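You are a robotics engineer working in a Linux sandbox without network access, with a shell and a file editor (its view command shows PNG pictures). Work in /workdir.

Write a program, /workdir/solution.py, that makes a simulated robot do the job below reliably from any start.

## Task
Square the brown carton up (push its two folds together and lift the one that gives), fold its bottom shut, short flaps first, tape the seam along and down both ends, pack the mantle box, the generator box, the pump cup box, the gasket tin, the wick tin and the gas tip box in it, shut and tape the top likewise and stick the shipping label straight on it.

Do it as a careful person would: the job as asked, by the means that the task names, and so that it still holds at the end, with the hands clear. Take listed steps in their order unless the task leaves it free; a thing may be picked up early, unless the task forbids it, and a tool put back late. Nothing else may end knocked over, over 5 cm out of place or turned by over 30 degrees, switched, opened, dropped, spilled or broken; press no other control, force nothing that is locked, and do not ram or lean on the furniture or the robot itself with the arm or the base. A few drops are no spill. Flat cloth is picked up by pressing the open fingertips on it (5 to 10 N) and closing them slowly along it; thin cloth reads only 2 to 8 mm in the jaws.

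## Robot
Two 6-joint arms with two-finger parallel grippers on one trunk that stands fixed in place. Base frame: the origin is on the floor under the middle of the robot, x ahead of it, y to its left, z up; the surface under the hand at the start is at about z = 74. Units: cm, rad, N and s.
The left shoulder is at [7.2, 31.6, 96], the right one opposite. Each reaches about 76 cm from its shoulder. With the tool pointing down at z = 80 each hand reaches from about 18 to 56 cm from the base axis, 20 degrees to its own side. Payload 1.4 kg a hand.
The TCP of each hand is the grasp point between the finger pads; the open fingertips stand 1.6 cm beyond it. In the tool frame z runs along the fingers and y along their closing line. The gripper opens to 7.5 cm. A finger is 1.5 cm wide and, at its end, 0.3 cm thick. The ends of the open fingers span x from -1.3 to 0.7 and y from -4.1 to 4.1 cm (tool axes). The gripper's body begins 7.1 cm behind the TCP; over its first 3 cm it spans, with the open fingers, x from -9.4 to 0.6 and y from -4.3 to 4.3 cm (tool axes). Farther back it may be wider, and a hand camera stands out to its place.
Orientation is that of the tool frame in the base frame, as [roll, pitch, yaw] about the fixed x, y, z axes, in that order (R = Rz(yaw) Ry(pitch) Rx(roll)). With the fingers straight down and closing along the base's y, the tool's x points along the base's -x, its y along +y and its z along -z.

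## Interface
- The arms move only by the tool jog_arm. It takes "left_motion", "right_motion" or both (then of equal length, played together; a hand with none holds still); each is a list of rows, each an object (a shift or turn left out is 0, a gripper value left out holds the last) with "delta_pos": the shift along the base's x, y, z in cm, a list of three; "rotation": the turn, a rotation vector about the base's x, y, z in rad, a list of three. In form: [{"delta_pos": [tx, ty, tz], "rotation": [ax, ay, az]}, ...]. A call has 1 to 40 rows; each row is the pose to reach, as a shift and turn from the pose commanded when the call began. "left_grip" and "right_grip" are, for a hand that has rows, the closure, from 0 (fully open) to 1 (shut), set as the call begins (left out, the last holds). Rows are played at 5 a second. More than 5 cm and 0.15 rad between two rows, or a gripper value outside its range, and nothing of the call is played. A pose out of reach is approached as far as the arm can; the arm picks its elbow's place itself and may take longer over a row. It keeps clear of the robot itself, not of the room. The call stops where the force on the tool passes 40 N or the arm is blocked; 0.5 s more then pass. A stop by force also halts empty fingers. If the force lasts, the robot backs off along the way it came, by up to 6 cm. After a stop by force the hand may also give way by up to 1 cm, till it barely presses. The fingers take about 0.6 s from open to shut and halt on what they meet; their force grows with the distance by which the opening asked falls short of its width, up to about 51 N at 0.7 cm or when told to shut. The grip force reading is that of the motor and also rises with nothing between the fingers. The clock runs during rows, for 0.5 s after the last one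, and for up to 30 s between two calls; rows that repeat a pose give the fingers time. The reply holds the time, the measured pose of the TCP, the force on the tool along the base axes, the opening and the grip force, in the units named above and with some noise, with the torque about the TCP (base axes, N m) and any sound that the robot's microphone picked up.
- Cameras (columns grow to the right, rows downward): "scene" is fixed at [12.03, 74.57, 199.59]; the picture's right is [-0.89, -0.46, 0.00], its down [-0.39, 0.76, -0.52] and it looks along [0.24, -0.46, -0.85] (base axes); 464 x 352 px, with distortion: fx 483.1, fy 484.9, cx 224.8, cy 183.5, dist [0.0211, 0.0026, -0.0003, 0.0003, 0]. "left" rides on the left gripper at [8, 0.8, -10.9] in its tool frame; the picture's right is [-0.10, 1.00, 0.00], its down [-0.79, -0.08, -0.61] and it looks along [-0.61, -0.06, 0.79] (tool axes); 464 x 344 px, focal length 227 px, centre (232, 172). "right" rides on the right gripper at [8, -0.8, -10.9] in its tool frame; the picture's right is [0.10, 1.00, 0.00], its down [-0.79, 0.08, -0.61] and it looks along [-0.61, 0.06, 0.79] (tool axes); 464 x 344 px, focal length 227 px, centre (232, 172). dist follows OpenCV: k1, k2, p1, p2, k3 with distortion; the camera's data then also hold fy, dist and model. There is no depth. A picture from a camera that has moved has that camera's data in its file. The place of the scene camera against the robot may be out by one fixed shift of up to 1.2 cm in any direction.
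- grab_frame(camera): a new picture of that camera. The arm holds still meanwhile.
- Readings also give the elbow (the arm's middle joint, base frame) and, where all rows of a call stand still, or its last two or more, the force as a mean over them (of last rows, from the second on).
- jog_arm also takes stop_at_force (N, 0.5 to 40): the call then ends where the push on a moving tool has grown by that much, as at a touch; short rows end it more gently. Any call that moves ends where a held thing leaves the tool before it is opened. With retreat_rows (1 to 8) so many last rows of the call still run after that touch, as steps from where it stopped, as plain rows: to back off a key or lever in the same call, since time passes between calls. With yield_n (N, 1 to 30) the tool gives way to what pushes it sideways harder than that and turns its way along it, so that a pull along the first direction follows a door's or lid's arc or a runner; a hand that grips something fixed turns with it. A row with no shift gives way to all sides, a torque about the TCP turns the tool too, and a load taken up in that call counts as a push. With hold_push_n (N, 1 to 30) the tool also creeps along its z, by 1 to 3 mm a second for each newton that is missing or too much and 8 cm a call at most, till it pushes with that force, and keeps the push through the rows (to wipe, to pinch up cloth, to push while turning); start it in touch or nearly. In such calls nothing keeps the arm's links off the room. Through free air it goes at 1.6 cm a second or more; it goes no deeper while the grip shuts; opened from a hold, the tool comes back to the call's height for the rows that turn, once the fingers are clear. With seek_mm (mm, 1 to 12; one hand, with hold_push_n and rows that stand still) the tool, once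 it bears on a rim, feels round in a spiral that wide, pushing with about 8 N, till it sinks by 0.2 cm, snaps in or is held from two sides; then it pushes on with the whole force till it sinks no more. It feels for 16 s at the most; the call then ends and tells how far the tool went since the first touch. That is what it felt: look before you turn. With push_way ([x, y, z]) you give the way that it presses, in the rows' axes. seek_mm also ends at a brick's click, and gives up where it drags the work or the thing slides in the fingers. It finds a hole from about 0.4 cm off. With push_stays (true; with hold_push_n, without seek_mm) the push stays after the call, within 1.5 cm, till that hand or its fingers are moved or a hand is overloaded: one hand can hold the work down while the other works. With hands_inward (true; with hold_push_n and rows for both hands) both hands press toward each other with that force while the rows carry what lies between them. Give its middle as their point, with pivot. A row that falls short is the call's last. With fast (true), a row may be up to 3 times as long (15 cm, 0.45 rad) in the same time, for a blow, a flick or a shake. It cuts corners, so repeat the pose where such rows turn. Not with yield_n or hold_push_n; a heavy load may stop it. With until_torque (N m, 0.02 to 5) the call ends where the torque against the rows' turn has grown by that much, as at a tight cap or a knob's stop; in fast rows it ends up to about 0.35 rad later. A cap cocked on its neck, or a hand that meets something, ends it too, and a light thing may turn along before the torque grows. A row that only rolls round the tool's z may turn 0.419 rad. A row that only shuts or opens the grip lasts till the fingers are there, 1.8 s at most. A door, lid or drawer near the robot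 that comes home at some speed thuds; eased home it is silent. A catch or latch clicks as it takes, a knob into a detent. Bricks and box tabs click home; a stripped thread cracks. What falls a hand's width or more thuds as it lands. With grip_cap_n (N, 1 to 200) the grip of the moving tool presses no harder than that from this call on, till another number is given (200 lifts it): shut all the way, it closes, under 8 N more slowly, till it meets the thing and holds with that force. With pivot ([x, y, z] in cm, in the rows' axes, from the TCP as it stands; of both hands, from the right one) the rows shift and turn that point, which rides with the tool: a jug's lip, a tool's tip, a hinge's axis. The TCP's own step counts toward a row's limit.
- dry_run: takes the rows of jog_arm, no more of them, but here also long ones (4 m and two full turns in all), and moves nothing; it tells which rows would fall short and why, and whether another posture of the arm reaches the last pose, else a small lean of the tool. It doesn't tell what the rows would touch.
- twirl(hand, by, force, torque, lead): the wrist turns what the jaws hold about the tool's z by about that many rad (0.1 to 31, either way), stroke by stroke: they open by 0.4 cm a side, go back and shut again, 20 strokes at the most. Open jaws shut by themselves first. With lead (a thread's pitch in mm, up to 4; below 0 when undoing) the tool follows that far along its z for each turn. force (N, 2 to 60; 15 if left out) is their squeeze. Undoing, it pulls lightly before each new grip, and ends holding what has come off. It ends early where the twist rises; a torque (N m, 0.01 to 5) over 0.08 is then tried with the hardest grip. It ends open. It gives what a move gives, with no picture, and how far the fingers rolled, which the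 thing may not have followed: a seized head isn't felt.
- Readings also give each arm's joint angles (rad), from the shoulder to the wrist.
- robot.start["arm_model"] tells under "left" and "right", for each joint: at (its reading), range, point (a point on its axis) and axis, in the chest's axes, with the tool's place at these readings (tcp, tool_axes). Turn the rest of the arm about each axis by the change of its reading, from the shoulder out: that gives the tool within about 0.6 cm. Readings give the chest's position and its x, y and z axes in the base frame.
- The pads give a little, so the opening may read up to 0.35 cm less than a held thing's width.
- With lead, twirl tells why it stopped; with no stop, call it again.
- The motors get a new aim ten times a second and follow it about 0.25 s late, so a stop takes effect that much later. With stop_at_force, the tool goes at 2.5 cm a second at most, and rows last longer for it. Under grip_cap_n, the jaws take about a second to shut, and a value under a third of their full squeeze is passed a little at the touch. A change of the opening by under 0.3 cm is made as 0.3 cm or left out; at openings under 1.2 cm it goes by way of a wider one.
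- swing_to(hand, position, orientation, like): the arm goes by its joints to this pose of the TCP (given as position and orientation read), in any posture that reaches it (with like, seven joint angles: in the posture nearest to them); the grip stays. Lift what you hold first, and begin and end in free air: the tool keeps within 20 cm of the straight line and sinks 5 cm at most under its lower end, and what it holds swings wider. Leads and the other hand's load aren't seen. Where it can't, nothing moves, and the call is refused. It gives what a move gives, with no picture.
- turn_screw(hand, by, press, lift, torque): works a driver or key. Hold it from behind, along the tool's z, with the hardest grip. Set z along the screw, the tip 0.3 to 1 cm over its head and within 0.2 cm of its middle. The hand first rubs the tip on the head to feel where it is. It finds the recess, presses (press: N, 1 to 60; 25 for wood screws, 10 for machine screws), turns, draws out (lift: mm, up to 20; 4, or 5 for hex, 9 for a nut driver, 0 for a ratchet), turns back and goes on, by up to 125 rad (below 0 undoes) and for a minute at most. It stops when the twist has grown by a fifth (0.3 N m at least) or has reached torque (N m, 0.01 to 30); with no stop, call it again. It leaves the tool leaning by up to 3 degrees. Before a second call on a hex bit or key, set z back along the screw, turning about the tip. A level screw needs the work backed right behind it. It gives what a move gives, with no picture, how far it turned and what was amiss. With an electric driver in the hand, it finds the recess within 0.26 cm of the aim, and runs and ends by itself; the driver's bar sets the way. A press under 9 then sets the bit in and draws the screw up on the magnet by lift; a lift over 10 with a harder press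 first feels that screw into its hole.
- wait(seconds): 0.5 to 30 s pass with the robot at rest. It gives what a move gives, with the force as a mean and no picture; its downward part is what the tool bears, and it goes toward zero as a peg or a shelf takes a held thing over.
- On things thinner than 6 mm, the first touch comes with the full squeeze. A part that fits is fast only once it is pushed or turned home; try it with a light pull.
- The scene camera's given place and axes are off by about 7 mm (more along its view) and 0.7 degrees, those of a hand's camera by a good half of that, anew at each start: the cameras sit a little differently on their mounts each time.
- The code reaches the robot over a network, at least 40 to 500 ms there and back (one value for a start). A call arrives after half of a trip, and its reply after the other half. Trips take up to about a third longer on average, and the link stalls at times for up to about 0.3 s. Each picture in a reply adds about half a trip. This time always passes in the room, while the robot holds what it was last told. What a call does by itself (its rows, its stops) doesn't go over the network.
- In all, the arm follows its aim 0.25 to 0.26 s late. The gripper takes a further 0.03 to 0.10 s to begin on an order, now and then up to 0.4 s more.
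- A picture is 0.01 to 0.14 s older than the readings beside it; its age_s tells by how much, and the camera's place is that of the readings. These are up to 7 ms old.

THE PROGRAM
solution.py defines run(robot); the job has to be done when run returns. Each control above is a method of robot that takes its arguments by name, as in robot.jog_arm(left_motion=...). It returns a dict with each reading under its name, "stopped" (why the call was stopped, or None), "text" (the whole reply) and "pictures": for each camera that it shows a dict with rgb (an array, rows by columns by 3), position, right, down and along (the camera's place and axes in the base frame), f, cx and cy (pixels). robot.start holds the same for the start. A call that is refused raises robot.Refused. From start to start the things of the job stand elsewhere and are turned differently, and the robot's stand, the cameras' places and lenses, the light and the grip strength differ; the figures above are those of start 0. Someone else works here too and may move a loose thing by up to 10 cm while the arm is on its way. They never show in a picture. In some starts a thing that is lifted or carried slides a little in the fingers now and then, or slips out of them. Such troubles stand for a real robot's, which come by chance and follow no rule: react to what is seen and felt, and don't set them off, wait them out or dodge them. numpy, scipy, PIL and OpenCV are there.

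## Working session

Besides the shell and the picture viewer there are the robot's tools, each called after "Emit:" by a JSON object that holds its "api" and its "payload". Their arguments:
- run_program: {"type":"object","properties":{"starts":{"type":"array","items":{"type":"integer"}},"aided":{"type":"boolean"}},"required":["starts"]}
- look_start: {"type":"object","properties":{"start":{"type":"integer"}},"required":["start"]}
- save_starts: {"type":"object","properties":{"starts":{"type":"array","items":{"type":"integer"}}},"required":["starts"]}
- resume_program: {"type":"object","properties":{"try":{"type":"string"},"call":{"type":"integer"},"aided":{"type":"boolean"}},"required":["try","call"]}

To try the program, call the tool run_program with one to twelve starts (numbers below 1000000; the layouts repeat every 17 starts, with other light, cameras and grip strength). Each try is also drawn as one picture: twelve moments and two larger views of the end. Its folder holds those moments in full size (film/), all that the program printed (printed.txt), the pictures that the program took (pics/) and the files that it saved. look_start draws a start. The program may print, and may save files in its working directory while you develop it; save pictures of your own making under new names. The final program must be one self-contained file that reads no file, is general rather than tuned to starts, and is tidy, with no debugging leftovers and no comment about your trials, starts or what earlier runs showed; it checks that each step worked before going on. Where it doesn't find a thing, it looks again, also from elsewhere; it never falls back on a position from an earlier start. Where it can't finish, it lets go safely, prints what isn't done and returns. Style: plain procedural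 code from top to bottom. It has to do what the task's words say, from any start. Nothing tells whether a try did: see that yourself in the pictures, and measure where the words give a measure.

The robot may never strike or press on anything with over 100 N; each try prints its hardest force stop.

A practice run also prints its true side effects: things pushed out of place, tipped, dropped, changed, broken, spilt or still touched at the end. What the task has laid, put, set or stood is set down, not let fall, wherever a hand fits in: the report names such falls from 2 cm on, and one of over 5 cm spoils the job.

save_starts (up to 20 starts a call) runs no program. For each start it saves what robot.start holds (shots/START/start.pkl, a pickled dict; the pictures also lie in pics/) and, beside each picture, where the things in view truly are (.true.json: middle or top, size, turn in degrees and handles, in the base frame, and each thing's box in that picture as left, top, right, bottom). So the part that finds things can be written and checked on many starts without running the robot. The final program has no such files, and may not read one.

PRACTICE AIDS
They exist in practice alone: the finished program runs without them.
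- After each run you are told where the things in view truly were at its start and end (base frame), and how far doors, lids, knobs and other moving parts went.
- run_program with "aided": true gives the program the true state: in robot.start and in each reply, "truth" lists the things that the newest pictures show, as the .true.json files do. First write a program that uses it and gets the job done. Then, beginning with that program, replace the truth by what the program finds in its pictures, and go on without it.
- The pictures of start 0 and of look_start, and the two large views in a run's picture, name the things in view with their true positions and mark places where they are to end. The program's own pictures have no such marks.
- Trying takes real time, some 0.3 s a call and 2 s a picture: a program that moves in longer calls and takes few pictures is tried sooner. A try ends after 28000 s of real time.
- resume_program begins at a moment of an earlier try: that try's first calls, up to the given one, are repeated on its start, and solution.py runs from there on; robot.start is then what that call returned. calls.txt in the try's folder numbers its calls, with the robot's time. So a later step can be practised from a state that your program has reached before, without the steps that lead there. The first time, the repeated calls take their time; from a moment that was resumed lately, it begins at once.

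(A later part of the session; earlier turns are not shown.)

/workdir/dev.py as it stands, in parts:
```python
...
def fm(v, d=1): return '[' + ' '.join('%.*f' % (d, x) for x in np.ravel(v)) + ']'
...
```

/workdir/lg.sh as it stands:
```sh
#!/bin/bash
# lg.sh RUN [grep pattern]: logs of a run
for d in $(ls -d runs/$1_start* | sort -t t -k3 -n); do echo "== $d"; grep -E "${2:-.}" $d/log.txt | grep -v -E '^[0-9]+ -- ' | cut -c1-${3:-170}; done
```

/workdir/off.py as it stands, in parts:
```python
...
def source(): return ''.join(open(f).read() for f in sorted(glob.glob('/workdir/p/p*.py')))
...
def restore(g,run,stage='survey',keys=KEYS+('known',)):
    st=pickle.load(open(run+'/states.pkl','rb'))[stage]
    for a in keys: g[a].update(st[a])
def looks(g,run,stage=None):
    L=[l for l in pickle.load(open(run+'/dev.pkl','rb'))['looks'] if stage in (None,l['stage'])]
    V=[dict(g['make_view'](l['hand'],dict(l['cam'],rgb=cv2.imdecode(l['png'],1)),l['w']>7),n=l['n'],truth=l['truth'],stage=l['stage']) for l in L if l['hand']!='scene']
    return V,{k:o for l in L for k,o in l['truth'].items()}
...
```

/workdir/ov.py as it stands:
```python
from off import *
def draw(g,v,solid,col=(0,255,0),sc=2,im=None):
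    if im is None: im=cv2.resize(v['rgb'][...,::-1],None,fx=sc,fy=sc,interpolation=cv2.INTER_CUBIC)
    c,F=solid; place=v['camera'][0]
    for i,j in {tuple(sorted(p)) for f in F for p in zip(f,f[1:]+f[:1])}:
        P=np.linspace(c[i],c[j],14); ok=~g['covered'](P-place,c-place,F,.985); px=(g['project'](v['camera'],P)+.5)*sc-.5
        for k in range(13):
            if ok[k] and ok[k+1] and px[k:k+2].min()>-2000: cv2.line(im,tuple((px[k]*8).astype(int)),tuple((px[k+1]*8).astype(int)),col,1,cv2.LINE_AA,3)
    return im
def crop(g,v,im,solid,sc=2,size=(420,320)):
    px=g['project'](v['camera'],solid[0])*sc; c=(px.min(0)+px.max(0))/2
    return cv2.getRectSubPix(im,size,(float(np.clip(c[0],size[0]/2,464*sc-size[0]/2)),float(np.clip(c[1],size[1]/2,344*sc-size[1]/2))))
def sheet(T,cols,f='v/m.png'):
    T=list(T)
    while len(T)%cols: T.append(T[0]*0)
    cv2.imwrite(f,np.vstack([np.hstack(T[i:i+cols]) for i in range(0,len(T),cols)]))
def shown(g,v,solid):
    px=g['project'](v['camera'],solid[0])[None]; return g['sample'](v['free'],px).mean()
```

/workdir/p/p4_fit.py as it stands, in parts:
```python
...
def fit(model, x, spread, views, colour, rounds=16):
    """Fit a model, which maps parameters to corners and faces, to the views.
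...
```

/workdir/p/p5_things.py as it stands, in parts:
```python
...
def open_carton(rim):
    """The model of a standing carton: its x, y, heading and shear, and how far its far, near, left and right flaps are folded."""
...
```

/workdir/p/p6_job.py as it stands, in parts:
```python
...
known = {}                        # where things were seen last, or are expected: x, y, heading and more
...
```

Emit:
{"api": "run_program", "payload": {"starts": [1,3,5,8,13,16], "aided": true}}

```text
start 1: the program ran to its end; ended at 614 s after 308 calls; force stops 0; side effects: none; picture: runs/121_start1/film.png
truly, at the start (base frame, cm): brown carton middle [51.4, 10.1, 74.2], turned -88.0 degrees; mantle box middle [43.4, 39.2, 76.7], turned 67.0 degrees; brown carton inside top [46.9, 9.9, 81.8], turned -88.0 degrees; generator box middle [63.7, 32.1, 76.4], turned 68.0 degrees; pump cup box middle [47.1, 49.1, 76.6], turned 72.0 degrees; gasket tin middle [53.0, 35.1, 76.4], turned 67.0 degrees; wick tin middle [56.9, 45.4, 76.8], turned 72.0 degrees; gas tip box middle [67.6, 42.4, 76.5], turned 72.0 degrees; shipping label middle [54.4, -39.9, 82.7], turned -89.0 degrees; brown carton back bottom flap middle [43.0, -5.2, 75.1], turned to 0.0 degrees (shut 90.0, open 0.0); brown carton front bottom flap middle [42.5, 9.8, 74.2], turned to 0.0 degrees (shut 90.0, open 0.0); brown carton left bottom flap middle [42.8, 13.3, 74.8], turned to 0.0 degrees (shut 90.0, open 0.0); brown carton back wall middle [51.9, -4.9, 75.1], turned to 178.0 degrees (shut 90.0, open 0.0); brown carton left wall middle [51.3, 13.6, 74.8], turned to 2.0 degrees (shut 90.0, open 0.0); brown carton back top flap middle [60.7, -4.7, 75.1], turned to 0.0 degrees (shut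 90.0, open 0.0); red tape gun middle [53.5, -24.4, 78.1], turned 1.0 degrees
truly, at the end (base frame, cm): brown carton middle [45.3, 6.4, 86.6], turned -174.0 degrees; mantle box middle [43.4, 39.2, 76.7], turned 67.0 degrees; brown carton inside top [46.1, -1.3, 91.1], turned -174.0 degrees; generator box middle [63.7, 32.1, 76.4], turned 68.0 degrees; pump cup box middle [47.1, 49.1, 76.6], turned 72.0 degrees; gasket tin middle [53.0, 35.1, 76.4], turned 67.0 degrees; wick tin middle [56.9, 45.4, 76.8], turned 72.0 degrees; gas tip box middle [67.6, 42.4, 76.5], turned 72.0 degrees; shipping label middle [54.4, -39.9, 82.7], turned -89.0 degrees; brown carton front bottom flap middle [45.3, 6.4, 95.5], turned to -0.4 degrees (shut 90.0, open 0.0); brown carton back bottom flap middle [46.3, -9.0, 95.5], turned to -0.4 degrees (shut 90.0, open 0.0); brown carton right bottom flap middle [38.3, -2.2, 90.3], turned to 105.1 degrees (shut 90.0, open 0.0); brown carton back wall middle [46.3, -9.0, 86.6], turned to 92.7 degrees (shut 90.0, open 0.0); brown carton right wall middle [34.7, -2.5, 86.6], turned to 87.3 degrees (shut 90.0, open 0.0); brown carton left bottom flap middle [53.4, -0.4, 92.7], turned to 68.1 degrees (shut 90.0, open 0.0); brown carton left wall middle [56.9, -0.2, 86.6], turned to 87.3 degrees (shut 90.0, open 0.0)
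truly, parts that move: brown carton back bottom flap turns from 90 (shut) to 0 (open) degrees: 0 at the start, -10 to 0.5 on the way, -0.4 at the end; brown carton front bottom flap turns from 90 (shut) to 0 (open) degrees: 0 at the start, -0.8 to 0.2 on the way, -0.4 at the end; brown carton left bottom flap turns from 90 (shut) to 0 (open) degrees: 0 at the start, 0 to 127 on the way, 68.1 at the end; brown carton back wall turns from 90 (shut) to 0 (open) degrees: 178 at the start, 45 to 178 on the way, 92.7 at the end; brown carton left wall turns from 90 (shut) to 0 (open) degrees: 2 at the start, 2 to 135 on the way, 87.3 at the end; brown carton back top flap turns from 90 (shut) to 0 (open) degrees: 0 at the start, -1.2 to 0.9 on the way, 0.4 at the end; brown carton left top flap turns from 90 (shut) to 0 (open) degrees: 0 at the start, -1.4 to 0 on the way, -1.2 at the end; brown carton front top flap turns from 90 (shut) to 0 (open) degrees: 0 at the start, 0 to 1.9 on the way, 1.2 at the end
FAILED fold_flaps 308 Trouble('the flaps do not fold') fold_flaps:1148

start 3: the program ran to its end; ended at 332 s after 147 calls; force stops 0; side effects: none; picture: runs/121_start3/film.png
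truly, at the start (base frame, cm): mantle box middle [52.8, 36.8, 76.7], turned -110.0 degrees; brown carton inside top [35.7, 4.9, 81.8], turned -106.0 degrees; generator box middle [32.2, 42.9, 76.4], turned -110.0 degrees; pump cup box middle [49.6, 26.8, 76.6], turned -106.0 degrees; gasket tin middle [43.0, 40.5, 76.4], turned -110.0 degrees; wick tin middle [39.6, 30.0, 76.8], turned -106.0 degrees; gas tip box middle [28.8, 32.5, 76.5], turned -105.0 degrees; shipping label middle [39.0, -53.0, 82.7], turned -90.0 degrees; brown carton back bottom flap middle [27.4, -8.3, 75.1], turned to 0.0 degrees (shut 90.0, open 0.0); brown carton front bottom flap middle [31.4, 6.1, 74.2], turned to 0.0 degrees (shut 90.0, open 0.0); brown carton back wall middle [36.0, -10.7, 75.1], turned to 178.0 degrees (shut 90.0, open 0.0); brown carton left bottom flap middle [32.8, 9.4, 74.8], turned to 0.0 degrees (shut 90.0, open 0.0); brown carton left wall middle [40.9, 7.1, 74.8], turned to 2.0 degrees (shut 90.0, open 0.0); brown carton back top flap middle [44.5, -13.1, 75.1], turned to 0.0 degrees (shut 90.0, open 0.0); order board middle [40.8, 35.4, 74.6], turned -108.0 degrees; brown carton front top flap middle [48.6, 1.4, 74.2], turned to 0.0 degrees (shut 90.0, open 0.0)
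truly, at the end (base frame, cm): brown carton middle [41.6, 0.6, 86.6], turned -170.0 degrees; mantle box middle [52.8, 36.8, 76.7], turned -110.0 degrees; brown carton inside top [42.9, -6.9, 91.1], turned -170.0 degrees; generator box middle [32.2, 42.9, 76.4], turned -110.0 degrees; pump cup box middle [49.6, 26.8, 76.6], turned -106.0 degrees; gasket tin middle [43.0, 40.5, 76.4], turned -110.0 degrees; wick tin middle [39.6, 30.0, 76.8], turned -106.0 degrees; gas tip box middle [28.8, 32.5, 76.5], turned -105.0 degrees; shipping label middle [39.0, -53.0, 82.7], turned -90.0 degrees; brown carton front bottom flap middle [42.0, -2.2, 94.3], turned to 47.5 degrees (shut 90.0, open 0.0); brown carton back bottom flap middle [43.3, -11.8, 94.3], turned to 47.7 degrees (shut 90.0, open 0.0); brown carton right bottom flap middle [35.4, -8.4, 91.4], turned to 88.3 degrees (shut 90.0, open 0.0); brown carton left bottom flap middle [49.9, -5.6, 91.4], turned to 89.4 degrees (shut 90.0, open 0.0); brown carton right wall middle [31.7, -9.0, 86.6], turned to 88.1 degrees (shut 90.0, open 0.0); brown carton back wall middle [43.8, -14.6, 86.6], turned to 91.9 degrees (shut 90.0, open 0.0); brown carton front top flap middle [41.6, 0.5, 77.8], turned to 1.8 degrees (shut 90.0, open 0.0)
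truly, parts that move: brown carton back bottom flap turns from 90 (shut) to 0 (open) degrees: 0 at the start, -8.6 to 90.3 on the way, 47.7 at the end; brown carton front bottom flap turns from 90 (shut) to 0 (open) degrees: 0 at the start, 0 to 90.3 on the way, 47.5 at the end; brown carton back wall turns from 90 (shut) to 0 (open) degrees: 178 at the start, 45 to 178 on the way, 91.9 at the end; brown carton left bottom flap turns from 90 (shut) to 0 (open) degrees: 0 at the start, 0 to 167 on the way, 89.4 at the end; brown carton left wall turns from 90 (shut) to 0 (open) degrees: 2 at the start, 2 to 135 on the way, 88.1 at the end; brown carton back top flap turns from 90 (shut) to 0 (open) degrees: 0 at the start, -1.5 to 0.8 on the way, 0.6 at the end; brown carton front top flap turns from 90 (shut) to 0 (open) degrees: 0 at the start, 0 to 3.4 on the way, 1.8 at the end; brown carton right bottom flap turns from 90 (shut) to 0 (open) degrees: -0 at the start, -1.3 to 165.3 on the way, 88.3 at the end
DONE 147 331.6

start 5: the program ran to its end; ended at 604 s after 329 calls; force stops 0; side effects: none; picture: runs/121_start5/film.png
truly, at the start (base frame, cm): brown carton middle [34.4, -1.7, 74.2], turned -103.0 degrees; mantle box middle [33.5, 19.3, 76.7], turned 123.0 degrees; brown carton inside top [30.0, -0.8, 81.8], turned -103.0 degrees; generator box middle [50.8, 32.1, 76.4], turned 123.0 degrees; pump cup box middle [27.4, 27.9, 76.6], turned 127.0 degrees; gasket tin middle [42.4, 24.9, 76.4], turned 123.0 degrees; wick tin middle [36.0, 33.9, 76.8], turned 127.0 degrees; gas tip box middle [44.4, 41.1, 76.5], turned 128.0 degrees; shipping label middle [39.8, -58.0, 82.7], turned -91.0 degrees; brown carton front bottom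 flap middle [25.7, 0.2, 74.2], turned to 0.0 degrees (shut 90.0, open 0.0); brown carton left bottom flap middle [26.9, 3.6, 74.8], turned to 0.0 degrees (shut 90.0, open 0.0); brown carton left wall middle [35.2, 1.7, 74.8], turned to 2.0 degrees (shut 90.0, open 0.0); brown carton back bottom flap middle [22.4, -14.4, 75.1], turned to 0.0 degrees (shut 90.0, open 0.0); brown carton back wall middle [31.1, -16.4, 75.1], turned to 178.0 degrees (shut 90.0, open 0.0); brown carton left top flap middle [43.4, -0.2, 74.8], turned to 0.0 degrees (shut 90.0, open 0.0); brown carton front top flap middle [43.1, -3.7, 74.2], turned to 0.0 degrees (shut 90.0, open 0.0)
truly, at the end (base frame, cm): brown carton middle [39.7, 1.3, 86.6], turned -172.0 degrees; mantle box middle [33.5, 19.3, 76.7], turned 123.0 degrees; brown carton inside top [40.7, -6.3, 91.1], turned -172.0 degrees; generator box middle [50.8, 32.1, 76.4], turned 123.0 degrees; pump cup box middle [27.4, 27.9, 76.6], turned 127.0 degrees; gasket tin middle [42.4, 24.9, 76.4], turned 123.0 degrees; wick tin middle [36.0, 33.9, 76.8], turned 127.0 degrees; gas tip box middle [44.4, 41.1, 76.5], turned 128.0 degrees; shipping label middle [39.8, -58.0, 82.7], turned -91.0 degrees; brown carton front bottom flap middle [39.7, 1.3, 95.5], turned to 0.1 degrees (shut 90.0, open 0.0); brown carton back bottom flap middle [41.6, -14.2, 95.5], turned to -3.7 degrees (shut 90.0, open 0.0); brown carton right bottom flap middle [33.3, -7.4, 90.8], turned to 98.6 degrees (shut 90.0, open 0.0); brown carton left bottom flap middle [48.2, -5.2, 92.7], turned to 68.4 degrees (shut 90.0, open 0.0); brown carton right wall middle [29.5, -7.9, 86.6], turned to 89.2 degrees (shut 90.0, open 0.0); brown carton back wall middle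 [41.6, -14.0, 86.6], turned to 90.8 degrees (shut 90.0, open 0.0); brown carton left wall middle [51.7, -4.8, 86.6], turned to 89.2 degrees (shut 90.0, open 0.0)
truly, parts that move: brown carton front bottom flap turns from 90 (shut) to 0 (open) degrees: 0 at the start, 0 to 0.4 on the way, 0.1 at the end; brown carton left bottom flap turns from 90 (shut) to 0 (open) degrees: 0 at the start, 0 to 127.9 on the way, 68.4 at the end; brown carton left wall turns from 90 (shut) to 0 (open) degrees: 2 at the start, 2 to 135 on the way, 89.2 at the end; brown carton back bottom flap turns from 90 (shut) to 0 (open) degrees: 0 at the start, -11.4 to 0.7 on the way, -3.7 at the end; brown carton back wall turns from 90 (shut) to 0 (open) degrees: 178 at the start, 45 to 178 on the way, 90.8 at the end; brown carton left top flap turns from 90 (shut) to 0 (open) degrees: 0 at the start, -1.6 to 0 on the way, -1.2 at the end; brown carton front top flap turns from 90 (shut) to 0 (open) degrees: 0 at the start, 0 to 2.1 on the way, 0.9 at the end; brown carton back top flap turns from 90 (shut) to 0 (open) degrees: 0 at the start, -1.7 to 0.7 on the way, 0.7 at the end
FAILED fold_flaps 329 Trouble('the flaps do not fold') fold_flaps:1148

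start 8: the program ran to its end; ended at 676 s after 340 calls; force stops 0; side effects: none; picture: runs/121_start8/film.png
truly, at the start (base frame, cm): brown carton middle [37.0, 4.8, 74.2], turned -90.0 degrees; mantle box middle [28.3, 40.1, 76.7], turned 70.0 degrees; brown carton inside top [32.5, 4.8, 81.8], turned -90.0 degrees; generator box middle [48.8, 33.7, 76.4], turned 70.0 degrees; pump cup box middle [31.6, 50.0, 76.6], turned 74.0 degrees; gasket tin middle [38.1, 36.3, 76.4], turned 69.0 degrees; wick tin middle [41.6, 46.7, 76.8], turned 74.0 degrees; gas tip box middle [52.3, 44.2, 76.5], turned 74.0 degrees; shipping label middle [41.0, -46.5, 82.7], turned -90.0 degrees; brown carton front bottom flap middle [28.1, 4.8, 74.2], turned to 0.0 degrees (shut 90.0, open 0.0); brown carton left bottom flap middle [28.5, 8.3, 74.8], turned to 0.0 degrees (shut 90.0, open 0.0); brown carton back bottom flap middle [28.1, -10.2, 75.1], turned to 0.0 degrees (shut 90.0, open 0.0); brown carton left wall middle [37.0, 8.3, 74.8], turned to 2.0 degrees (shut 90.0, open 0.0); brown carton back wall middle [37.0, -10.2, 75.1], turned to 178.0 degrees (shut 90.0, open 0.0); brown carton front top flap middle [45.9, 4.8, 74.2], turned to 0.0 degrees (shut 90.0, open 0.0); brown carton left top flap middle [45.5, 8.3, 74.8], turned to 0.0 degrees (shut 90.0, open 0.0)
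truly, at the end (base frame, cm): brown carton middle [37.6, 1.7, 86.6], turned -173.0 degrees; mantle box middle [28.3, 40.1, 76.7], turned 70.0 degrees; brown carton inside top [38.5, -5.9, 91.1], turned -173.0 degrees; generator box middle [48.8, 33.7, 76.4], turned 70.0 degrees; pump cup box middle [31.6, 50.0, 76.6], turned 74.0 degrees; gasket tin middle [38.1, 36.3, 76.4], turned 69.0 degrees; wick tin middle [41.6, 46.7, 76.8], turned 74.0 degrees; gas tip box middle [52.3, 44.2, 76.5], turned 74.0 degrees; shipping label middle [41.0, -46.5, 82.7], turned -90.0 degrees; brown carton front bottom flap middle [37.6, 1.7, 95.5], turned to -0.1 degrees (shut 90.0, open 0.0); brown carton back bottom flap middle [38.7, -13.8, 95.5], turned to -3.7 degrees (shut 90.0, open 0.0); brown carton right bottom flap middle [30.5, -7.0, 89.8], turned to 113.9 degrees (shut 90.0, open 0.0); brown carton left bottom flap middle [45.7, -4.9, 92.8], turned to 68.0 degrees (shut 90.0, open 0.0); brown carton right wall middle [27.0, -7.3, 86.6], turned to 87.2 degrees (shut 90.0, open 0.0); brown carton back wall middle [38.7, -13.6, 86.6], turned to 92.8 degrees (shut 90.0, open 0.0); brown carton left wall middle [49.3, -4.6, 86.6], turned to 87.2 degrees (shut 90.0, open 0.0)
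truly, parts that move: brown carton front bottom flap turns from 90 (shut) to 0 (open) degrees: 0 at the start, -0.1 to 0.1 on the way, -0.1 at the end; brown carton left bottom flap turns from 90 (shut) to 0 (open) degrees: 0 at the start, 0 to 126.7 on the way, 68 at the end; brown carton back bottom flap turns from 90 (shut) to 0 (open) degrees: 0 at the start, -12.4 to 0.2 on the way, -3.7 at the end; brown carton left wall turns from 90 (shut) to 0 (open) degrees: 2 at the start, 2 to 135 on the way, 87.2 at the end; brown carton back wall turns from 90 (shut) to 0 (open) degrees: 178 at the start, 45 to 178 on the way, 92.8 at the end; brown carton front top flap turns from 90 (shut) to 0 (open) degrees: 0 at the start, 0 to 2.3 on the way, 0.8 at the end; brown carton left top flap turns from 90 (shut) to 0 (open) degrees: 0 at the start, -1.8 to 0 on the way, -1.2 at the end; brown carton back top flap turns from 90 (shut) to 0 (open) degrees: 0 at the start, -1.6 to 0.7 on the way, 0.7 at the end
FAILED fold_flaps 340 Trouble('the flaps do not fold') fold_flaps:1148

start 13: the program ran to its end; ended at 630 s after 329 calls; force stops 0; side effects: none; picture: runs/121_start13/film.png
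truly, at the start (base frame, cm): brown carton middle [50.5, 2.5, 74.2], turned -98.0 degrees; mantle box middle [62.1, 28.3, 76.7], turned -161.0 degrees; brown carton inside top [46.0, 3.1, 81.8], turned -98.0 degrees; generator box middle [53.9, 48.1, 76.4], turned -161.0 degrees; pump cup box middle [52.3, 24.5, 76.6], turned -157.0 degrees; gasket tin middle [58.8, 38.2, 76.4], turned -161.0 degrees; wick tin middle [48.5, 34.3, 76.8], turned -157.0 degrees; gas tip box middle [43.6, 44.2, 76.5], turned -156.0 degrees; shipping label middle [50.7, -50.2, 82.7], turned -86.0 degrees; brown carton back bottom flap middle [39.6, -11.2, 75.1], turned to 0.0 degrees (shut 90.0, open 0.0); brown carton front bottom flap middle [41.6, 3.7, 74.2], turned to 0.0 degrees (shut 90.0, open 0.0); brown carton left bottom flap middle [42.5, 7.1, 74.8], turned to 0.0 degrees (shut 90.0, open 0.0); brown carton back wall middle [48.4, -12.4, 75.1], turned to 178.0 degrees (shut 90.0, open 0.0); copper reserve cap middle [42.5, 61.2, 76.1], turned -90.0 degrees; brown carton left wall middle [50.9, 6.0, 74.8], turned to 2.0 degrees (shut 90.0, open 0.0); black outer flame cap middle [51.0, 61.2, 76.4], turned -90.0 degrees
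truly, at the end (base frame, cm): brown carton middle [40.9, 2.4, 86.6], turned -173.0 degrees; mantle box middle [62.1, 28.3, 76.7], turned -161.0 degrees; brown carton inside top [41.8, -5.2, 91.1], turned -173.0 degrees; generator box middle [53.9, 48.1, 76.4], turned -161.0 degrees; pump cup box middle [52.3, 24.5, 76.6], turned -157.0 degrees; gasket tin middle [58.8, 38.2, 76.4], turned -161.0 degrees; wick tin middle [48.5, 34.3, 76.8], turned -157.0 degrees; gas tip box middle [43.6, 44.2, 76.5], turned -156.0 degrees; shipping label middle [50.7, -50.2, 82.7], turned -86.0 degrees; brown carton front bottom flap middle [40.9, 2.4, 95.5], turned to -0.1 degrees (shut 90.0, open 0.0); brown carton back bottom flap middle [42.6, -13.1, 95.5], turned to -3.0 degrees (shut 90.0, open 0.0); brown carton right bottom flap middle [34.4, -6.2, 90.7], turned to 99.1 degrees (shut 90.0, open 0.0); brown carton left bottom flap middle [49.3, -4.3, 92.8], turned to 67.5 degrees (shut 90.0, open 0.0); brown carton back wall middle [42.5, -12.9, 86.6], turned to 90.9 degrees (shut 90.0, open 0.0); brown carton right wall middle [30.6, -6.6, 86.6], turned to 89.1 degrees (shut 90.0, open 0.0); brown carton left wall middle [52.8, -3.9, 86.6], turned to 89.1 degrees (shut 90.0, open 0.0)
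truly, parts that move: brown carton back bottom flap turns from 90 (shut) to 0 (open) degrees: 0 at the start, -11.3 to 0.6 on the way, -3 at the end; brown carton front bottom flap turns from 90 (shut) to 0 (open) degrees: 0 at the start, -0.1 to 0.1 on the way, -0.1 at the end; brown carton left bottom flap turns from 90 (shut) to 0 (open) degrees: 0 at the start, 0 to 125.9 on the way, 67.5 at the end; brown carton back wall turns from 90 (shut) to 0 (open) degrees: 178 at the start, 45 to 178 on the way, 90.9 at the end; brown carton left wall turns from 90 (shut) to 0 (open) degrees: 2 at the start, 2 to 135 on the way, 89.1 at the end; brown carton back top flap turns from 90 (shut) to 0 (open) degrees: 0 at the start, -1.2 to 1 on the way, 0.9 at the end; brown carton right bottom flap turns from 90 (shut) to 0 (open) degrees: -0 at the start, -2.1 to 165.6 on the way, 99.1 at the end; brown carton left top flap turns from 90 (shut) to 0 (open) degrees: 0 at the start, -1.5 to 0 on the way, -1.2 at the end
FAILED fold_flaps 329 Trouble('the flaps do not fold') fold_flaps:1148

start 16: the program ran to its end; ended at 339 s after 156 calls; force stops 0; side effects: none; picture: runs/121_start16/film.png
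truly, at the start (base frame, cm): brown carton middle [40.2, -0.7, 74.2], turned -91.0 degrees; mantle box middle [56.8, 30.3, 76.7], turned -96.0 degrees; brown carton inside top [35.7, -0.7, 81.8], turned -91.0 degrees; generator box middle [35.3, 31.3, 76.4], turned -96.0 degrees; pump cup box middle [56.0, 19.8, 76.6], turned -92.0 degrees; gasket tin middle [46.3, 31.5, 76.4], turned -96.0 degrees; wick tin middle [45.6, 20.5, 76.8], turned -92.0 degrees; gas tip box middle [34.5, 20.3, 76.5], turned -91.0 degrees; brown carton back bottom flap middle [31.0, -15.6, 75.1], turned to 0.0 degrees (shut 90.0, open 0.0); brown carton front bottom flap middle [31.3, -0.6, 74.2], turned to 0.0 degrees (shut 90.0, open 0.0); brown carton left bottom flap middle [31.7, 2.9, 74.8], turned to 0.0 degrees (shut 90.0, open 0.0); order board middle [45.5, 26.0, 74.6], turned -94.0 degrees; brown carton back wall middle [39.9, -15.7, 75.1], turned to 178.0 degrees (shut 90.0, open 0.0); brown carton left wall middle [40.2, 2.8, 74.8], turned to 2.0 degrees (shut 90.0, open 0.0); brown carton back top flap middle [48.8, -15.9, 75.1], turned to 0.0 degrees (shut 90.0, open 0.0); brown carton left top flap middle [48.7, 2.6, 74.8], turned to 0.0 degrees (shut 90.0, open 0.0)
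truly, at the end (base frame, cm): brown carton middle [41.2, -11.4, 74.2], turned -177.0 degrees; mantle box middle [56.8, 30.3, 76.7], turned -96.0 degrees; generator box middle [35.3, 31.3, 76.4], turned -96.0 degrees; pump cup box middle [56.0, 19.8, 76.6], turned -92.0 degrees; gasket tin middle [46.3, 31.5, 76.4], turned -96.0 degrees; wick tin middle [45.6, 20.5, 76.8], turned -92.0 degrees; gas tip box middle [34.5, 20.3, 76.5], turned -91.0 degrees; shipping label middle [41.4, -51.7, 82.7], turned -92.0 degrees; brown carton back top flap middle [41.8, -20.3, 89.5], turned to 1.3 degrees (shut 90.0, open 0.0); brown carton back bottom flap middle [40.8, -2.6, 90.1], turned to -8.2 degrees (shut 90.0, open 0.0); brown carton back wall middle [41.3, -11.4, 89.5], turned to 89.8 degrees (shut 90.0, open 0.0); brown carton right top flap middle [30.6, -20.5, 81.8], turned to 1.2 degrees (shut 90.0, open 0.0); brown carton right wall middle [30.1, -12.0, 81.9], turned to 90.2 degrees (shut 90.0, open 0.0); brown carton right bottom flap middle [33.6, -6.9, 81.8], turned to 86.8 degrees (shut 90.0, open 0.0); brown carton left bottom flap middle [48.3, -6.1, 81.9], turned to 86.2 degrees (shut 90.0, open 0.0); brown carton front bottom flap middle [40.8, -3.7, 76.9], turned to 45.1 degrees (shut 90.0, open 0.0)
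truly, parts that move: brown carton back bottom flap turns from 90 (shut) to 0 (open) degrees: 0 at the start, -11.8 to 0.1 on the way, -8.2 at the end; brown carton front bottom flap turns from 90 (shut) to 0 (open) degrees: 0 at the start, -1.4 to 90.3 on the way, 45.1 at the end; brown carton left bottom flap turns from 90 (shut) to 0 (open) degrees: 0 at the start, 0 to 165 on the way, 86.2 at the end; brown carton back wall turns from 90 (shut) to 0 (open) degrees: 178 at the start, 45 to 178 on the way, 89.8 at the end; brown carton left wall turns from 90 (shut) to 0 (open) degrees: 2 at the start, 2 to 135 on the way, 90.2 at the end; brown carton back top flap turns from 90 (shut) to 0 (open) degrees: 0 at the start, -1.3 to 2.2 on the way, 1.3 at the end; brown carton left top flap turns from 90 (shut) to 0 (open) degrees: 0 at the start, -1.6 to 0 on the way, -1.1 at the end; brown carton front top flap turns from 90 (shut) to 0 (open) degrees: 0 at the start, 0 to 2.1 on the way, 0.9 at the end
DONE 156 338.8
```

```bash
cd /workdir; ./lg.sh 121 | awk '/^==/{n=0} {n++} n<44' | sed -E 's/carton .* 0\.[0-9]+ true//; s/ z86.6//' | tr '\n' '|' | sed 's/==/\n==/g; s/ |/|/g'
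```

```text
== runs/121_start1|39 flat [51.1 2.4 1.7] 0.41 true [51.6 2.6 2.0]|62  [49.0 -1.2] [3 -6 -0 1 0 -3]|62 > lead {'left': 1, 'right': 3}|71  [46.3 -1.4] [6 0 -0 -1 0 -0]|71 > fold_far_flap|78  [47.3 -1.6] [6 -3 69 -1 -1 -0]|78 > fold_flap 1|85  [47.7 -1.6] [6 -2 69 51 -1 -2]|85 > crease_flap 1|95 peek 4.6 [46.8 -1.6] [6 -3 nan 140 -1 -2] z86.7 w4.61|97 peek 3.4 [46.5 -1.7] [6 -3 nan 128 -1 -2] w5.61|99 peek 1.8 [46.1 -1.6] [5 -3 nan 114 -1 -2] w6.62|101 peek -2 [46.1 -1.6] [5 -3 68 114 -1 -2] w7.50|105  [46.1 -1.6] [5 -3 68 114 -1 -2]|105 > crease_flap 1|115 peek 4.6 [45.4 -1.4] [6 -3 nan 142 -1 -2] w4.56|117 peek 3.4 [44.6 -1.5] [4 -3 nan 126 -1 -2] z86.7 w5.59|119 peek 1.8 [44.5 -1.5] [4 -3 nan 120 -1 -2] w6.59|121 peek -2 [44.5 -1.5] [4 -3 68 120 -1 -2] w7.49|125  [44.5 -1.5] [4 -3 68 120 -1 -2]|125 > crease_flap 1|135 peek 4.6 [43.5 -1.6] [2 -3 nan 140 -1 -2] w4.63|137 peek 3.4 [43.2 -1.8] [2 -3 nan 129 -1 -2] w5.66|139 peek 1.8 [42.8 -1.8] [1 -3 nan 121 -1 -2] w6.65|141 peek -2 [42.8 -1.8] [1 -3 68 121 -1 -2] w7.50|145  [42.8 -1.8] [1 -3 68 121 -1 -2]|145 > lead {'left': 2}|154  [46.2 -1.2] [6 -3 68 101 -1 -2]|154 > crease_flap 1|164 peek 4.6 [45.5 -0.9] [7 -3 nan 142 -1 -2] w4.58|166 peek 3.4 [44.9 -1.1] [6 -3 nan 128 -1 -2] w5.59|168 peek 1.8 [44.7 -1.1] [6 -3 nan 120 -1 -2] w6.59|170 peek -2 [44.7 -1.1] [6 -3 68 120 -1 -2] w7.49|174  [44.7 -1.1] [6 -3 68 120 -1 -2]|174 > crease_flap 1|184 peek 4.6 [43.5 -1.3] [4 -3 nan 140 -1 -2] z86.7 w4.63|186 peek 3.4 [43.1 -1.4] [4 -3 nan 129 -1 -2] w5.66|188 peek 1.8 [42.9 -1.4] [3 -3 nan 120 -1 -2] w6.65|190 peek -2 [42.9 -1.4] [3 -3 68 120 -1 -2] w7.50|194  [42.9 -1.4] [3 -3 68 120 -1 -2]|194 > lead {'left': 2}|203  [46.1 -1.4] [6 -3 68 104 -0 -2]|
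== runs/121_start3|39 flat [37.7 -3.3 -15.0] 0.47 true [37.9 -3.5 -16.0]|47 flat [50.9 -2.9 -0.5] 0.47 true [51.2 -3.1 -1.0]|70  [44.0 -6.2] [2 -8 -0 -0 0 -1]|70 > lead {'left': 1, 'right': 3}|79  [41.3 -6.4] [6 -0 -0 -1 0 -1]|79 > fold_far_flap|86  [42.6 -6.7] [5 -3 69 -1 -0 -1]|86 > fold_flap 1|93  [42.8 -6.6] [5 -3 69 51 -0 -2]|93 > crease_flap 1|103 peek 4.6 [42.2 -6.5] [5 -3 nan 139 -0 -1] w4.59|105 peek 3.4 [41.8 -6.6] [5 -3 nan 127 -0 -1] z86.7 w5.61|107 peek 1.8 [41.4 -6.6] [5 -3 nan 111 -0 -1] w6.60|109 peek -2 [41.4 -6.6] [5 -3 69 111 -0 -1] w7.51|113  [41.4 -6.6] [5 -3 69 111 -0 -1]|113 > crease_flap 0|123 peek 4.6 [41.4 -7.1] [9 -2 144 86 -0 -1] z86.7 w4.56|125 peek 3.4 [41.8 -7.1] [9 -2 135 86 -0 -1] z86.8 w5.58|127 peek 1.8 [42.4 -7.1] [9 -3 115 86 -0 -1] z86.7 w6.60|129 peek -2 [42.5 -7.1] [9 -3 93 86 -0 -1] w7.51|133  [42.5 -7.1] [9 -3 93 86 -0 -1]|133 > fold_flap 2|140  [42.5 -7.2] [10 -3 90 90 48 -1]|140 > fold_flap 3|147  [42.7 -7.0] [10 -2 89 88 48 48]|147 DONE|
== runs/121_start5|39 flat [32.5 -9.2 -12.4] 0.48 true [32.6 -9.1 -13.0]|47 flat [51.4 -8.6 -1.1] 0.47 true [51.7 -8.8 -1.0]|70  [43.1 -6.1] [8 -5 -0 -1 0 -6]|70 > lead {'left': 1, 'right': 3}|79  [41.1 -6.0] [7 -1 -0 -1 0 -4]|79 > fold_far_flap|86  [42.5 -6.1] [6 -3 69 -1 0 -4]|86 > fold_flap 1|93  [43.3 -5.8] [6 -2 69 51 0 -4]|93 > crease_flap 1|103 peek 4.6 [42.6 -5.5] [7 -3 nan 141 0 -4] z86.7 w4.64|105 peek 3.4 [42.3 -5.5] [7 -3 nan 128 0 -4] z86.7 w5.58|107 peek 1.8 [42.0 -5.5] [7 -3 nan 111 0 -4] w6.59|109 peek -2 [42.0 -5.5] [7 -3 69 108 0 -4] w7.49|113  [42.0 -5.5] [7 -3 69 108 0 -4]|113 > crease_flap 1|123 peek 4.6 [41.0 -5.3] [8 -3 nan 141 0 -4] w4.61|125 peek 3.4 [40.6 -5.4] [8 -3 nan 128 0 -4] w5.62|127 peek 1.8 [40.2 -5.5] [7 -3 nan 111 0 -4] w6.62|129 peek -2 [40.2 -5.5] [7 -3 69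 108 0 -4] w7.49|133  [40.2 -5.5] [7 -3 69 108 0 -4]|133 > crease_flap 1|143 peek 4.6 [39.4 -5.3] [7 -3 nan 143 0 -4] w4.43|145 peek 3.4 [39.2 -5.3] [8 -3 nan 127 0 -4] w5.58|147 peek 1.8 [38.8 -5.4] [7 -3 nan 111 0 -4] w6.59|149 peek -2 [38.8 -5.4] [7 -3 69 109 0 -4] w7.49|153  [38.8 -5.4] [7 -3 69 109 0 -4]|153 > crease_flap 1|163 peek 4.6 [38.2 -5.4] [7 -3 nan 143 0 -4] z86.8 w4.61|165 peek 3.4 [37.8 -5.4] [7 -3 nan 129 0 -4] w5.62|167 peek 1.8 [37.4 -5.5] [6 -3 nan 111 0 -4] w6.62|169 peek -2 [37.4 -5.5] [6 -3 69 109 0 -4] w7.49|173  [37.4 -5.5] [6 -3 69 109 0 -4]|173 > lead {'right': 3}|182  [40.6 -6.2] [8 -2 69 96 0 -4]|182 > crease_flap 1|192 peek 4.6 [39.9 -6.2] [7 -3 nan 142 0 -4] w4.61|194 peek 3.4 [39.6 -6.3] [7 -3 nan 129 0 -4] w5.62|196 peek 1.8 [39.4 -6.3] [7 -3 nan 111 0 -4] w6.62|198 peek -2 [39.4 -6.3] [7 -3 69 109 0 -4] w7.49|202  [39.4 -6.3] [7 -3 69 109 0 -4]|202 > crease_flap 1|
== runs/121_start8|39 flat [36.8 -2.6 0.2] 0.47 true [37.0 -2.7 0.0]|47 flat [50.9 -2.5 -0.8] 0.48 true [51.2 -2.6 -1.0]|70  [42.9 -6.4] [6 -5 -0 -1 0 -5]|70 > lead {'left': 1, 'right': 3}|79  [41.1 -6.0] [7 -0 -0 -1 0 -4]|79 > fold_far_flap|86  [42.3 -6.4] [6 -3 69 -1 0 -4]|86 > fold_flap 1|93  [42.9 -6.2] [5 -3 69 49 0 -4]|93 > crease_flap 1|103 peek 4.6 [42.4 -5.8] [7 -3 68 140 -0 -4] z86.7 w4.71|105 peek 3.4 [42.0 -5.9] [7 -3 68 128 -0 -4] w5.66|107 peek 1.8 [41.5 -6.0] [6 -3 68 111 -0 -4] w6.55|109 peek -2 [41.5 -6.0] [6 -3 68 111 -0 -4] w7.45|113  [41.5 -6.0] [6 -3 68 111 -0 -4]|113 > crease_flap 1|123 peek 4.6 [40.7 -5.8] [6 -3 68 141 -0 -4] z86.7 w4.64|125 peek 3.4 [40.4 -5.8] [6 -3 68 127 -0 -4] w5.58|127 peek 1.8 [40.1 -5.8] [6 -3 68 112 -0 -4] w6.59|129 peek -2 [40.1 -5.8] [6 -3 68 112 -0 -4] w7.49|133  [40.1 -5.8] [6 -3 68 112 -0 -4]|133 > crease_flap 1|143 peek 4.6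 [39.6 -5.7] [6 -3 68 141 -0 -4] w4.58|145 peek 3.4 [39.3 -5.7] [6 -3 68 127 -0 -4] w5.60|147 peek 1.8 [38.9 -5.7] [5 -3 68 112 -0 -4] w6.60|149 peek -2 [38.9 -5.7] [5 -3 68 112 -0 -4] w7.50|153  [38.9 -5.7] [5 -3 68 112 -0 -4]|153 > crease_flap 1|163 peek 4.6 [38.2 -5.5] [5 -3 68 141 -0 -4] z86.7 w4.58|165 peek 3.4 [38.0 -5.5] [5 -3 68 127 -0 -4] w5.59|167 peek 1.8 [37.7 -5.5] [5 -3 68 113 -0 -4] w6.59|169 peek -2 [37.7 -5.5] [5 -3 68 113 -0 -4] w7.49|173  [37.7 -5.5] [5 -3 68 113 -0 -4]|173 > lead {'right': 3}|182  [40.6 -6.1] [7 -1 68 96 -0 -4]|182 > crease_flap 1|192 peek 4.6 [39.9 -5.9] [8 -3 68 140 -0 -4] z86.7 w4.64|194 peek 3.4 [39.7 -5.9] [8 -3 68 127 -0 -4] w5.56|196 peek 1.8 [39.3 -5.9] [7 -3 68 113 -0 -4] w6.57|198 peek -2 [39.3 -5.9] [7 -3 68 113 -0 -4] w7.47|202  [39.3 -5.9] [7 -3 68 113 -0 -4]|202 > crease_flap 1|
== runs/121_start13|39 flat [49.0 -4.9 -7.3] 0.44 true [49.4 -4.9 -8.0]|47 flat [51.3 -4.8 -0.8] 0.45 true [51.8 -4.9 -1.0]|70  [45.9 -5.5] [6 -8 -0 -1 0 -6]|70 > lead {'left': 1, 'right': 3}|79  [42.1 -5.4] [6 -0 -0 -1 0 -3]|79 > fold_far_flap|86  [43.6 -5.7] [5 -3 68 -1 -0 -3]|86 > fold_flap 1|93  [43.8 -5.7] [5 -3 68 51 -0 -4]|93 > crease_flap 1|103 peek 4.6 [43.1 -5.5] [6 -3 nan 141 -0 -4] w4.60|105 peek 3.4 [42.9 -5.5] [6 -3 nan 127 -0 -4] w5.60|107 peek 1.8 [42.6 -5.5] [5 -3 nan 113 -0 -4] w6.60|109 peek -2 [42.6 -5.5] [5 -3 68 113 -0 -4] w7.50|113  [42.6 -5.5] [5 -3 68 113 -0 -4]|113 > crease_flap 1|123 peek 4.6 [41.7 -5.3] [6 -3 nan 142 -0 -4] z86.8 w4.62|125 peek 3.4 [41.5 -5.3] [6 -3 nan 128 -0 -4] w5.65|127 peek 1.8 [41.3 -5.3] [5 -3 nan 113 -0 -4] w6.65|129 peek -2 [41.3 -5.3] [5 -3 68 113 -0 -4] w7.50|133  [41.3 -5.3] [5 -3 68 113 -0 -4]|133 > crease_flap 1|143 peek 4.6 [40.6 -5.1] [5 -3 nan 142 -0 -4] z86.7 w4.60|145 peek 3.4 [40.2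 -5.2] [5 -3 nan 128 -0 -4] w5.60|147 peek 1.8 [40.0 -5.2] [5 -3 nan 114 -0 -4] w6.60|149 peek -2 [40.0 -5.2] [5 -3 68 114 -0 -4] w7.50|153  [40.0 -5.2] [5 -3 68 114 -0 -4]|153 > crease_flap 1|163 peek 4.6 [39.3 -5.0] [4 -3 nan 142 -0 -4] z86.7 w4.58|165 peek 3.4 [39.0 -5.1] [4 -3 nan 128 -0 -4] w5.60|167 peek 1.8 [38.7 -5.1] [3 -3 nan 114 -0 -4] w6.60|169 peek -2 [38.7 -5.1] [3 -3 68 114 -0 -4] w7.50|173  [38.7 -5.1] [3 -3 68 114 -0 -4]|173 > lead {'right': 3}|182  [41.9 -5.9] [6 -2 68 97 -0 -3]|182 > crease_flap 1|192 peek 4.6 [41.1 -5.6] [7 -3 nan 141 -0 -3] z86.7 w4.62|194 peek 3.4 [40.8 -5.6] [7 -3 nan 127 -0 -3] w5.65|196 peek 1.8 [40.7 -5.6] [7 -3 nan 114 -0 -3] w6.65|198 peek -2 [40.7 -5.6] [7 -3 68 114 -0 -3] w7.50|202  [40.7 -5.6] [7 -3 68 114 -0 -3]|202 > crease_flap 1|
== runs/121_start16|39 flat [39.7 -7.8 -0.6] 0.44 true [40.0 -8.3 -1.0]|47 flat [51.3 -7.9 -0.6] 0.45 true [51.6 -8.3 -1.0]|70  [44.0 -6.4] [6 -13 -0 -1 0 -6]|70 > lead {'left': 1, 'right': 3}|79  [41.0 -5.8] [6 0 -0 -2 0 -5]|79 > fold_far_flap|86  [42.2 -6.3] [5 -3 70 -1 -1 -5]|86 > fold_flap 1|93  [43.2 -6.1] [5 -2 70 50 -1 -5]|93 > crease_flap 1|103 peek 4.6 [42.7 -6.1] [6 -3 70 142 -1 -5] w4.58|105 peek 3.4 [42.4 -6.2] [6 -3 70 130 -1 -5] w5.59|107 peek 1.8 [42.0 -6.1] [5 -3 70 113 -1 -5] w6.57|109 peek -2 [42.0 -6.1] [5 -3 70 113 -1 -5] w7.48|113  [42.0 -6.1] [5 -3 70 113 -1 -5]|113 > crease_flap 0|123 peek 4.6 [42.4 -6.5] [8 -3 144 86 -1 -5] w4.62|125 peek 3.4 [42.7 -6.6] [8 -3 135 86 -1 -5] z86.9 w5.65|127 peek 1.8 [43.2 -6.6] [8 -3 119 86 -1 -5] z86.8 w6.66|129 peek -2 [43.7 -6.5] [9 -3 94 86 -1 -5] w7.46|133  [43.7 -6.5] [9 -3 94 86 -1 -5]|133 > lead {'right': 3}|142  [41.5 -6.1] [5 -3 88 86 -1 -5]|142 > fold_flap 2|149  [41.9 -6.1] [6 -3 90 90 47 -5]|149 > fold_flap 3|156  [41.6 -19.1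] [3 0 86 87 45 -8] z74.2|156 DONE|
```

```bash
cd /workdir; for s in 1 3 5 8 13 16; do grep carton runs/121_start$s/log.txt | sed -n 5,6p | cut -c1-120; done; tail -3 runs/121_start16/log.txt; cat > t.py <<'E'
from ov import *
exec(source()); g=globals(); run='runs/121_start5'; restore(g,run,'113'); V,T=looks(g,run); V=[v for v in V if v['n'] in (112,113)]
m=open_carton(91.65); I=[]
for v in V: I.append(crop(g,v,draw(g,v,m(known['carton'])),m(known['carton']))); I.append(crop(g,v,cv2.resize(v['rgb'][...,::-1],None,fx=2,fy=2),m(known['carton'])))
sheet(I,4)
for a in (50,70,88,100,108,120): x=known['carton'].copy(); x[5]=a; r=fit(m,x,(.5,.5,2,1,2,3,2,2),V,'tan',24); print(a,fm(r[0]),'%.3f'%r[1])
E
python3 t.py
```

```text
105 carton [45.7 -1.6] [4 -2 67 45 -1 -2] 0.24 true [46.1 -1.6] [5 -3 68 114 -1 -2] z86.6
125 carton [44.1 -1.6] [3 -3 67 42 -1 -2] 0.26 true [44.5 -1.5] [4 -3 68 120 -1 -2] z86.6
113 carton [41.2 -6.7] [6 -2 67 98 0 -2] 0.24 true [41.4 -6.6] [5 -3 69 111 -0 -1] z86.6
133 carton [42.2 -7.1] [11 -1 89 98 1 -2] 0.25 true [42.5 -7.1] [9 -3 93 86 -0 -1] z86.6
113 carton [41.8 -5.9] [8 -4 67 49 1 -6] 0.24 true [42.0 -5.5] [7 -3 69 108 0 -4] z86.6
133 carton [40.2 -5.7] [9 -5 66 45 1 -6] 0.24 true [40.2 -5.5] [7 -3 69 108 0 -4] z86.6
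113 carton [41.4 -6.1] [7 -3 67 43 2 -4] 0.23 true [41.5 -6.0] [6 -3 68 111 -0 -4] z86.6
133 carton [40.2 -5.8] [7 -5 67 39 3 -5] 0.23 true [40.1 -5.8] [6 -3 68 112 -0 -4] z86.6
113 carton [42.6 -5.5] [8 -6 67 54 1 -6] 0.24 true [42.6 -5.5] [5 -3 68 113 -0 -4] z86.6
133 carton [41.3 -5.3] [8 -6 67 54 2 -6] 0.26 true [41.3 -5.3] [5 -3 68 113 -0 -4] z86.6
113 carton [42.0 -6.1] [5 -4 67 83 -0 -5] 0.22 true [42.0 -6.1] [5 -3 70 113 -1 -5] z86.6
133 carton [43.8 -6.3] [8 -4 91 81 1 -7] 0.23 true [43.7 -6.5] [9 -3 94 86 -1 -5] z86.6
149 > fold_flap 3
156 carton [36.8 -16.5] [2 -4 87 79 45 48] 0.15 true [41.6 -19.1] [3 0 86 87 45 -8] z74.2
156 DONE
50 [41.8 -5.8 8.3 -4.2 66.0 49.5 1.6 -5.4] 0.249
70 [41.8 -5.9 8.4 -4.0 66.1 70.6 1.4 -5.6] 0.247
88 [41.8 -5.9 8.4 -4.1 66.3 87.9 1.6 -5.4] 0.241
100 [41.8 -5.9 8.4 -4.0 66.2 100.0 1.7 -5.3] 0.251
108 [41.8 -5.9 8.4 -4.2 66.3 106.9 1.9 -5.3] 0.247
120 [41.8 -5.9 8.5 -4.2 66.2 119.9 1.4 -5.4] 0.245
```

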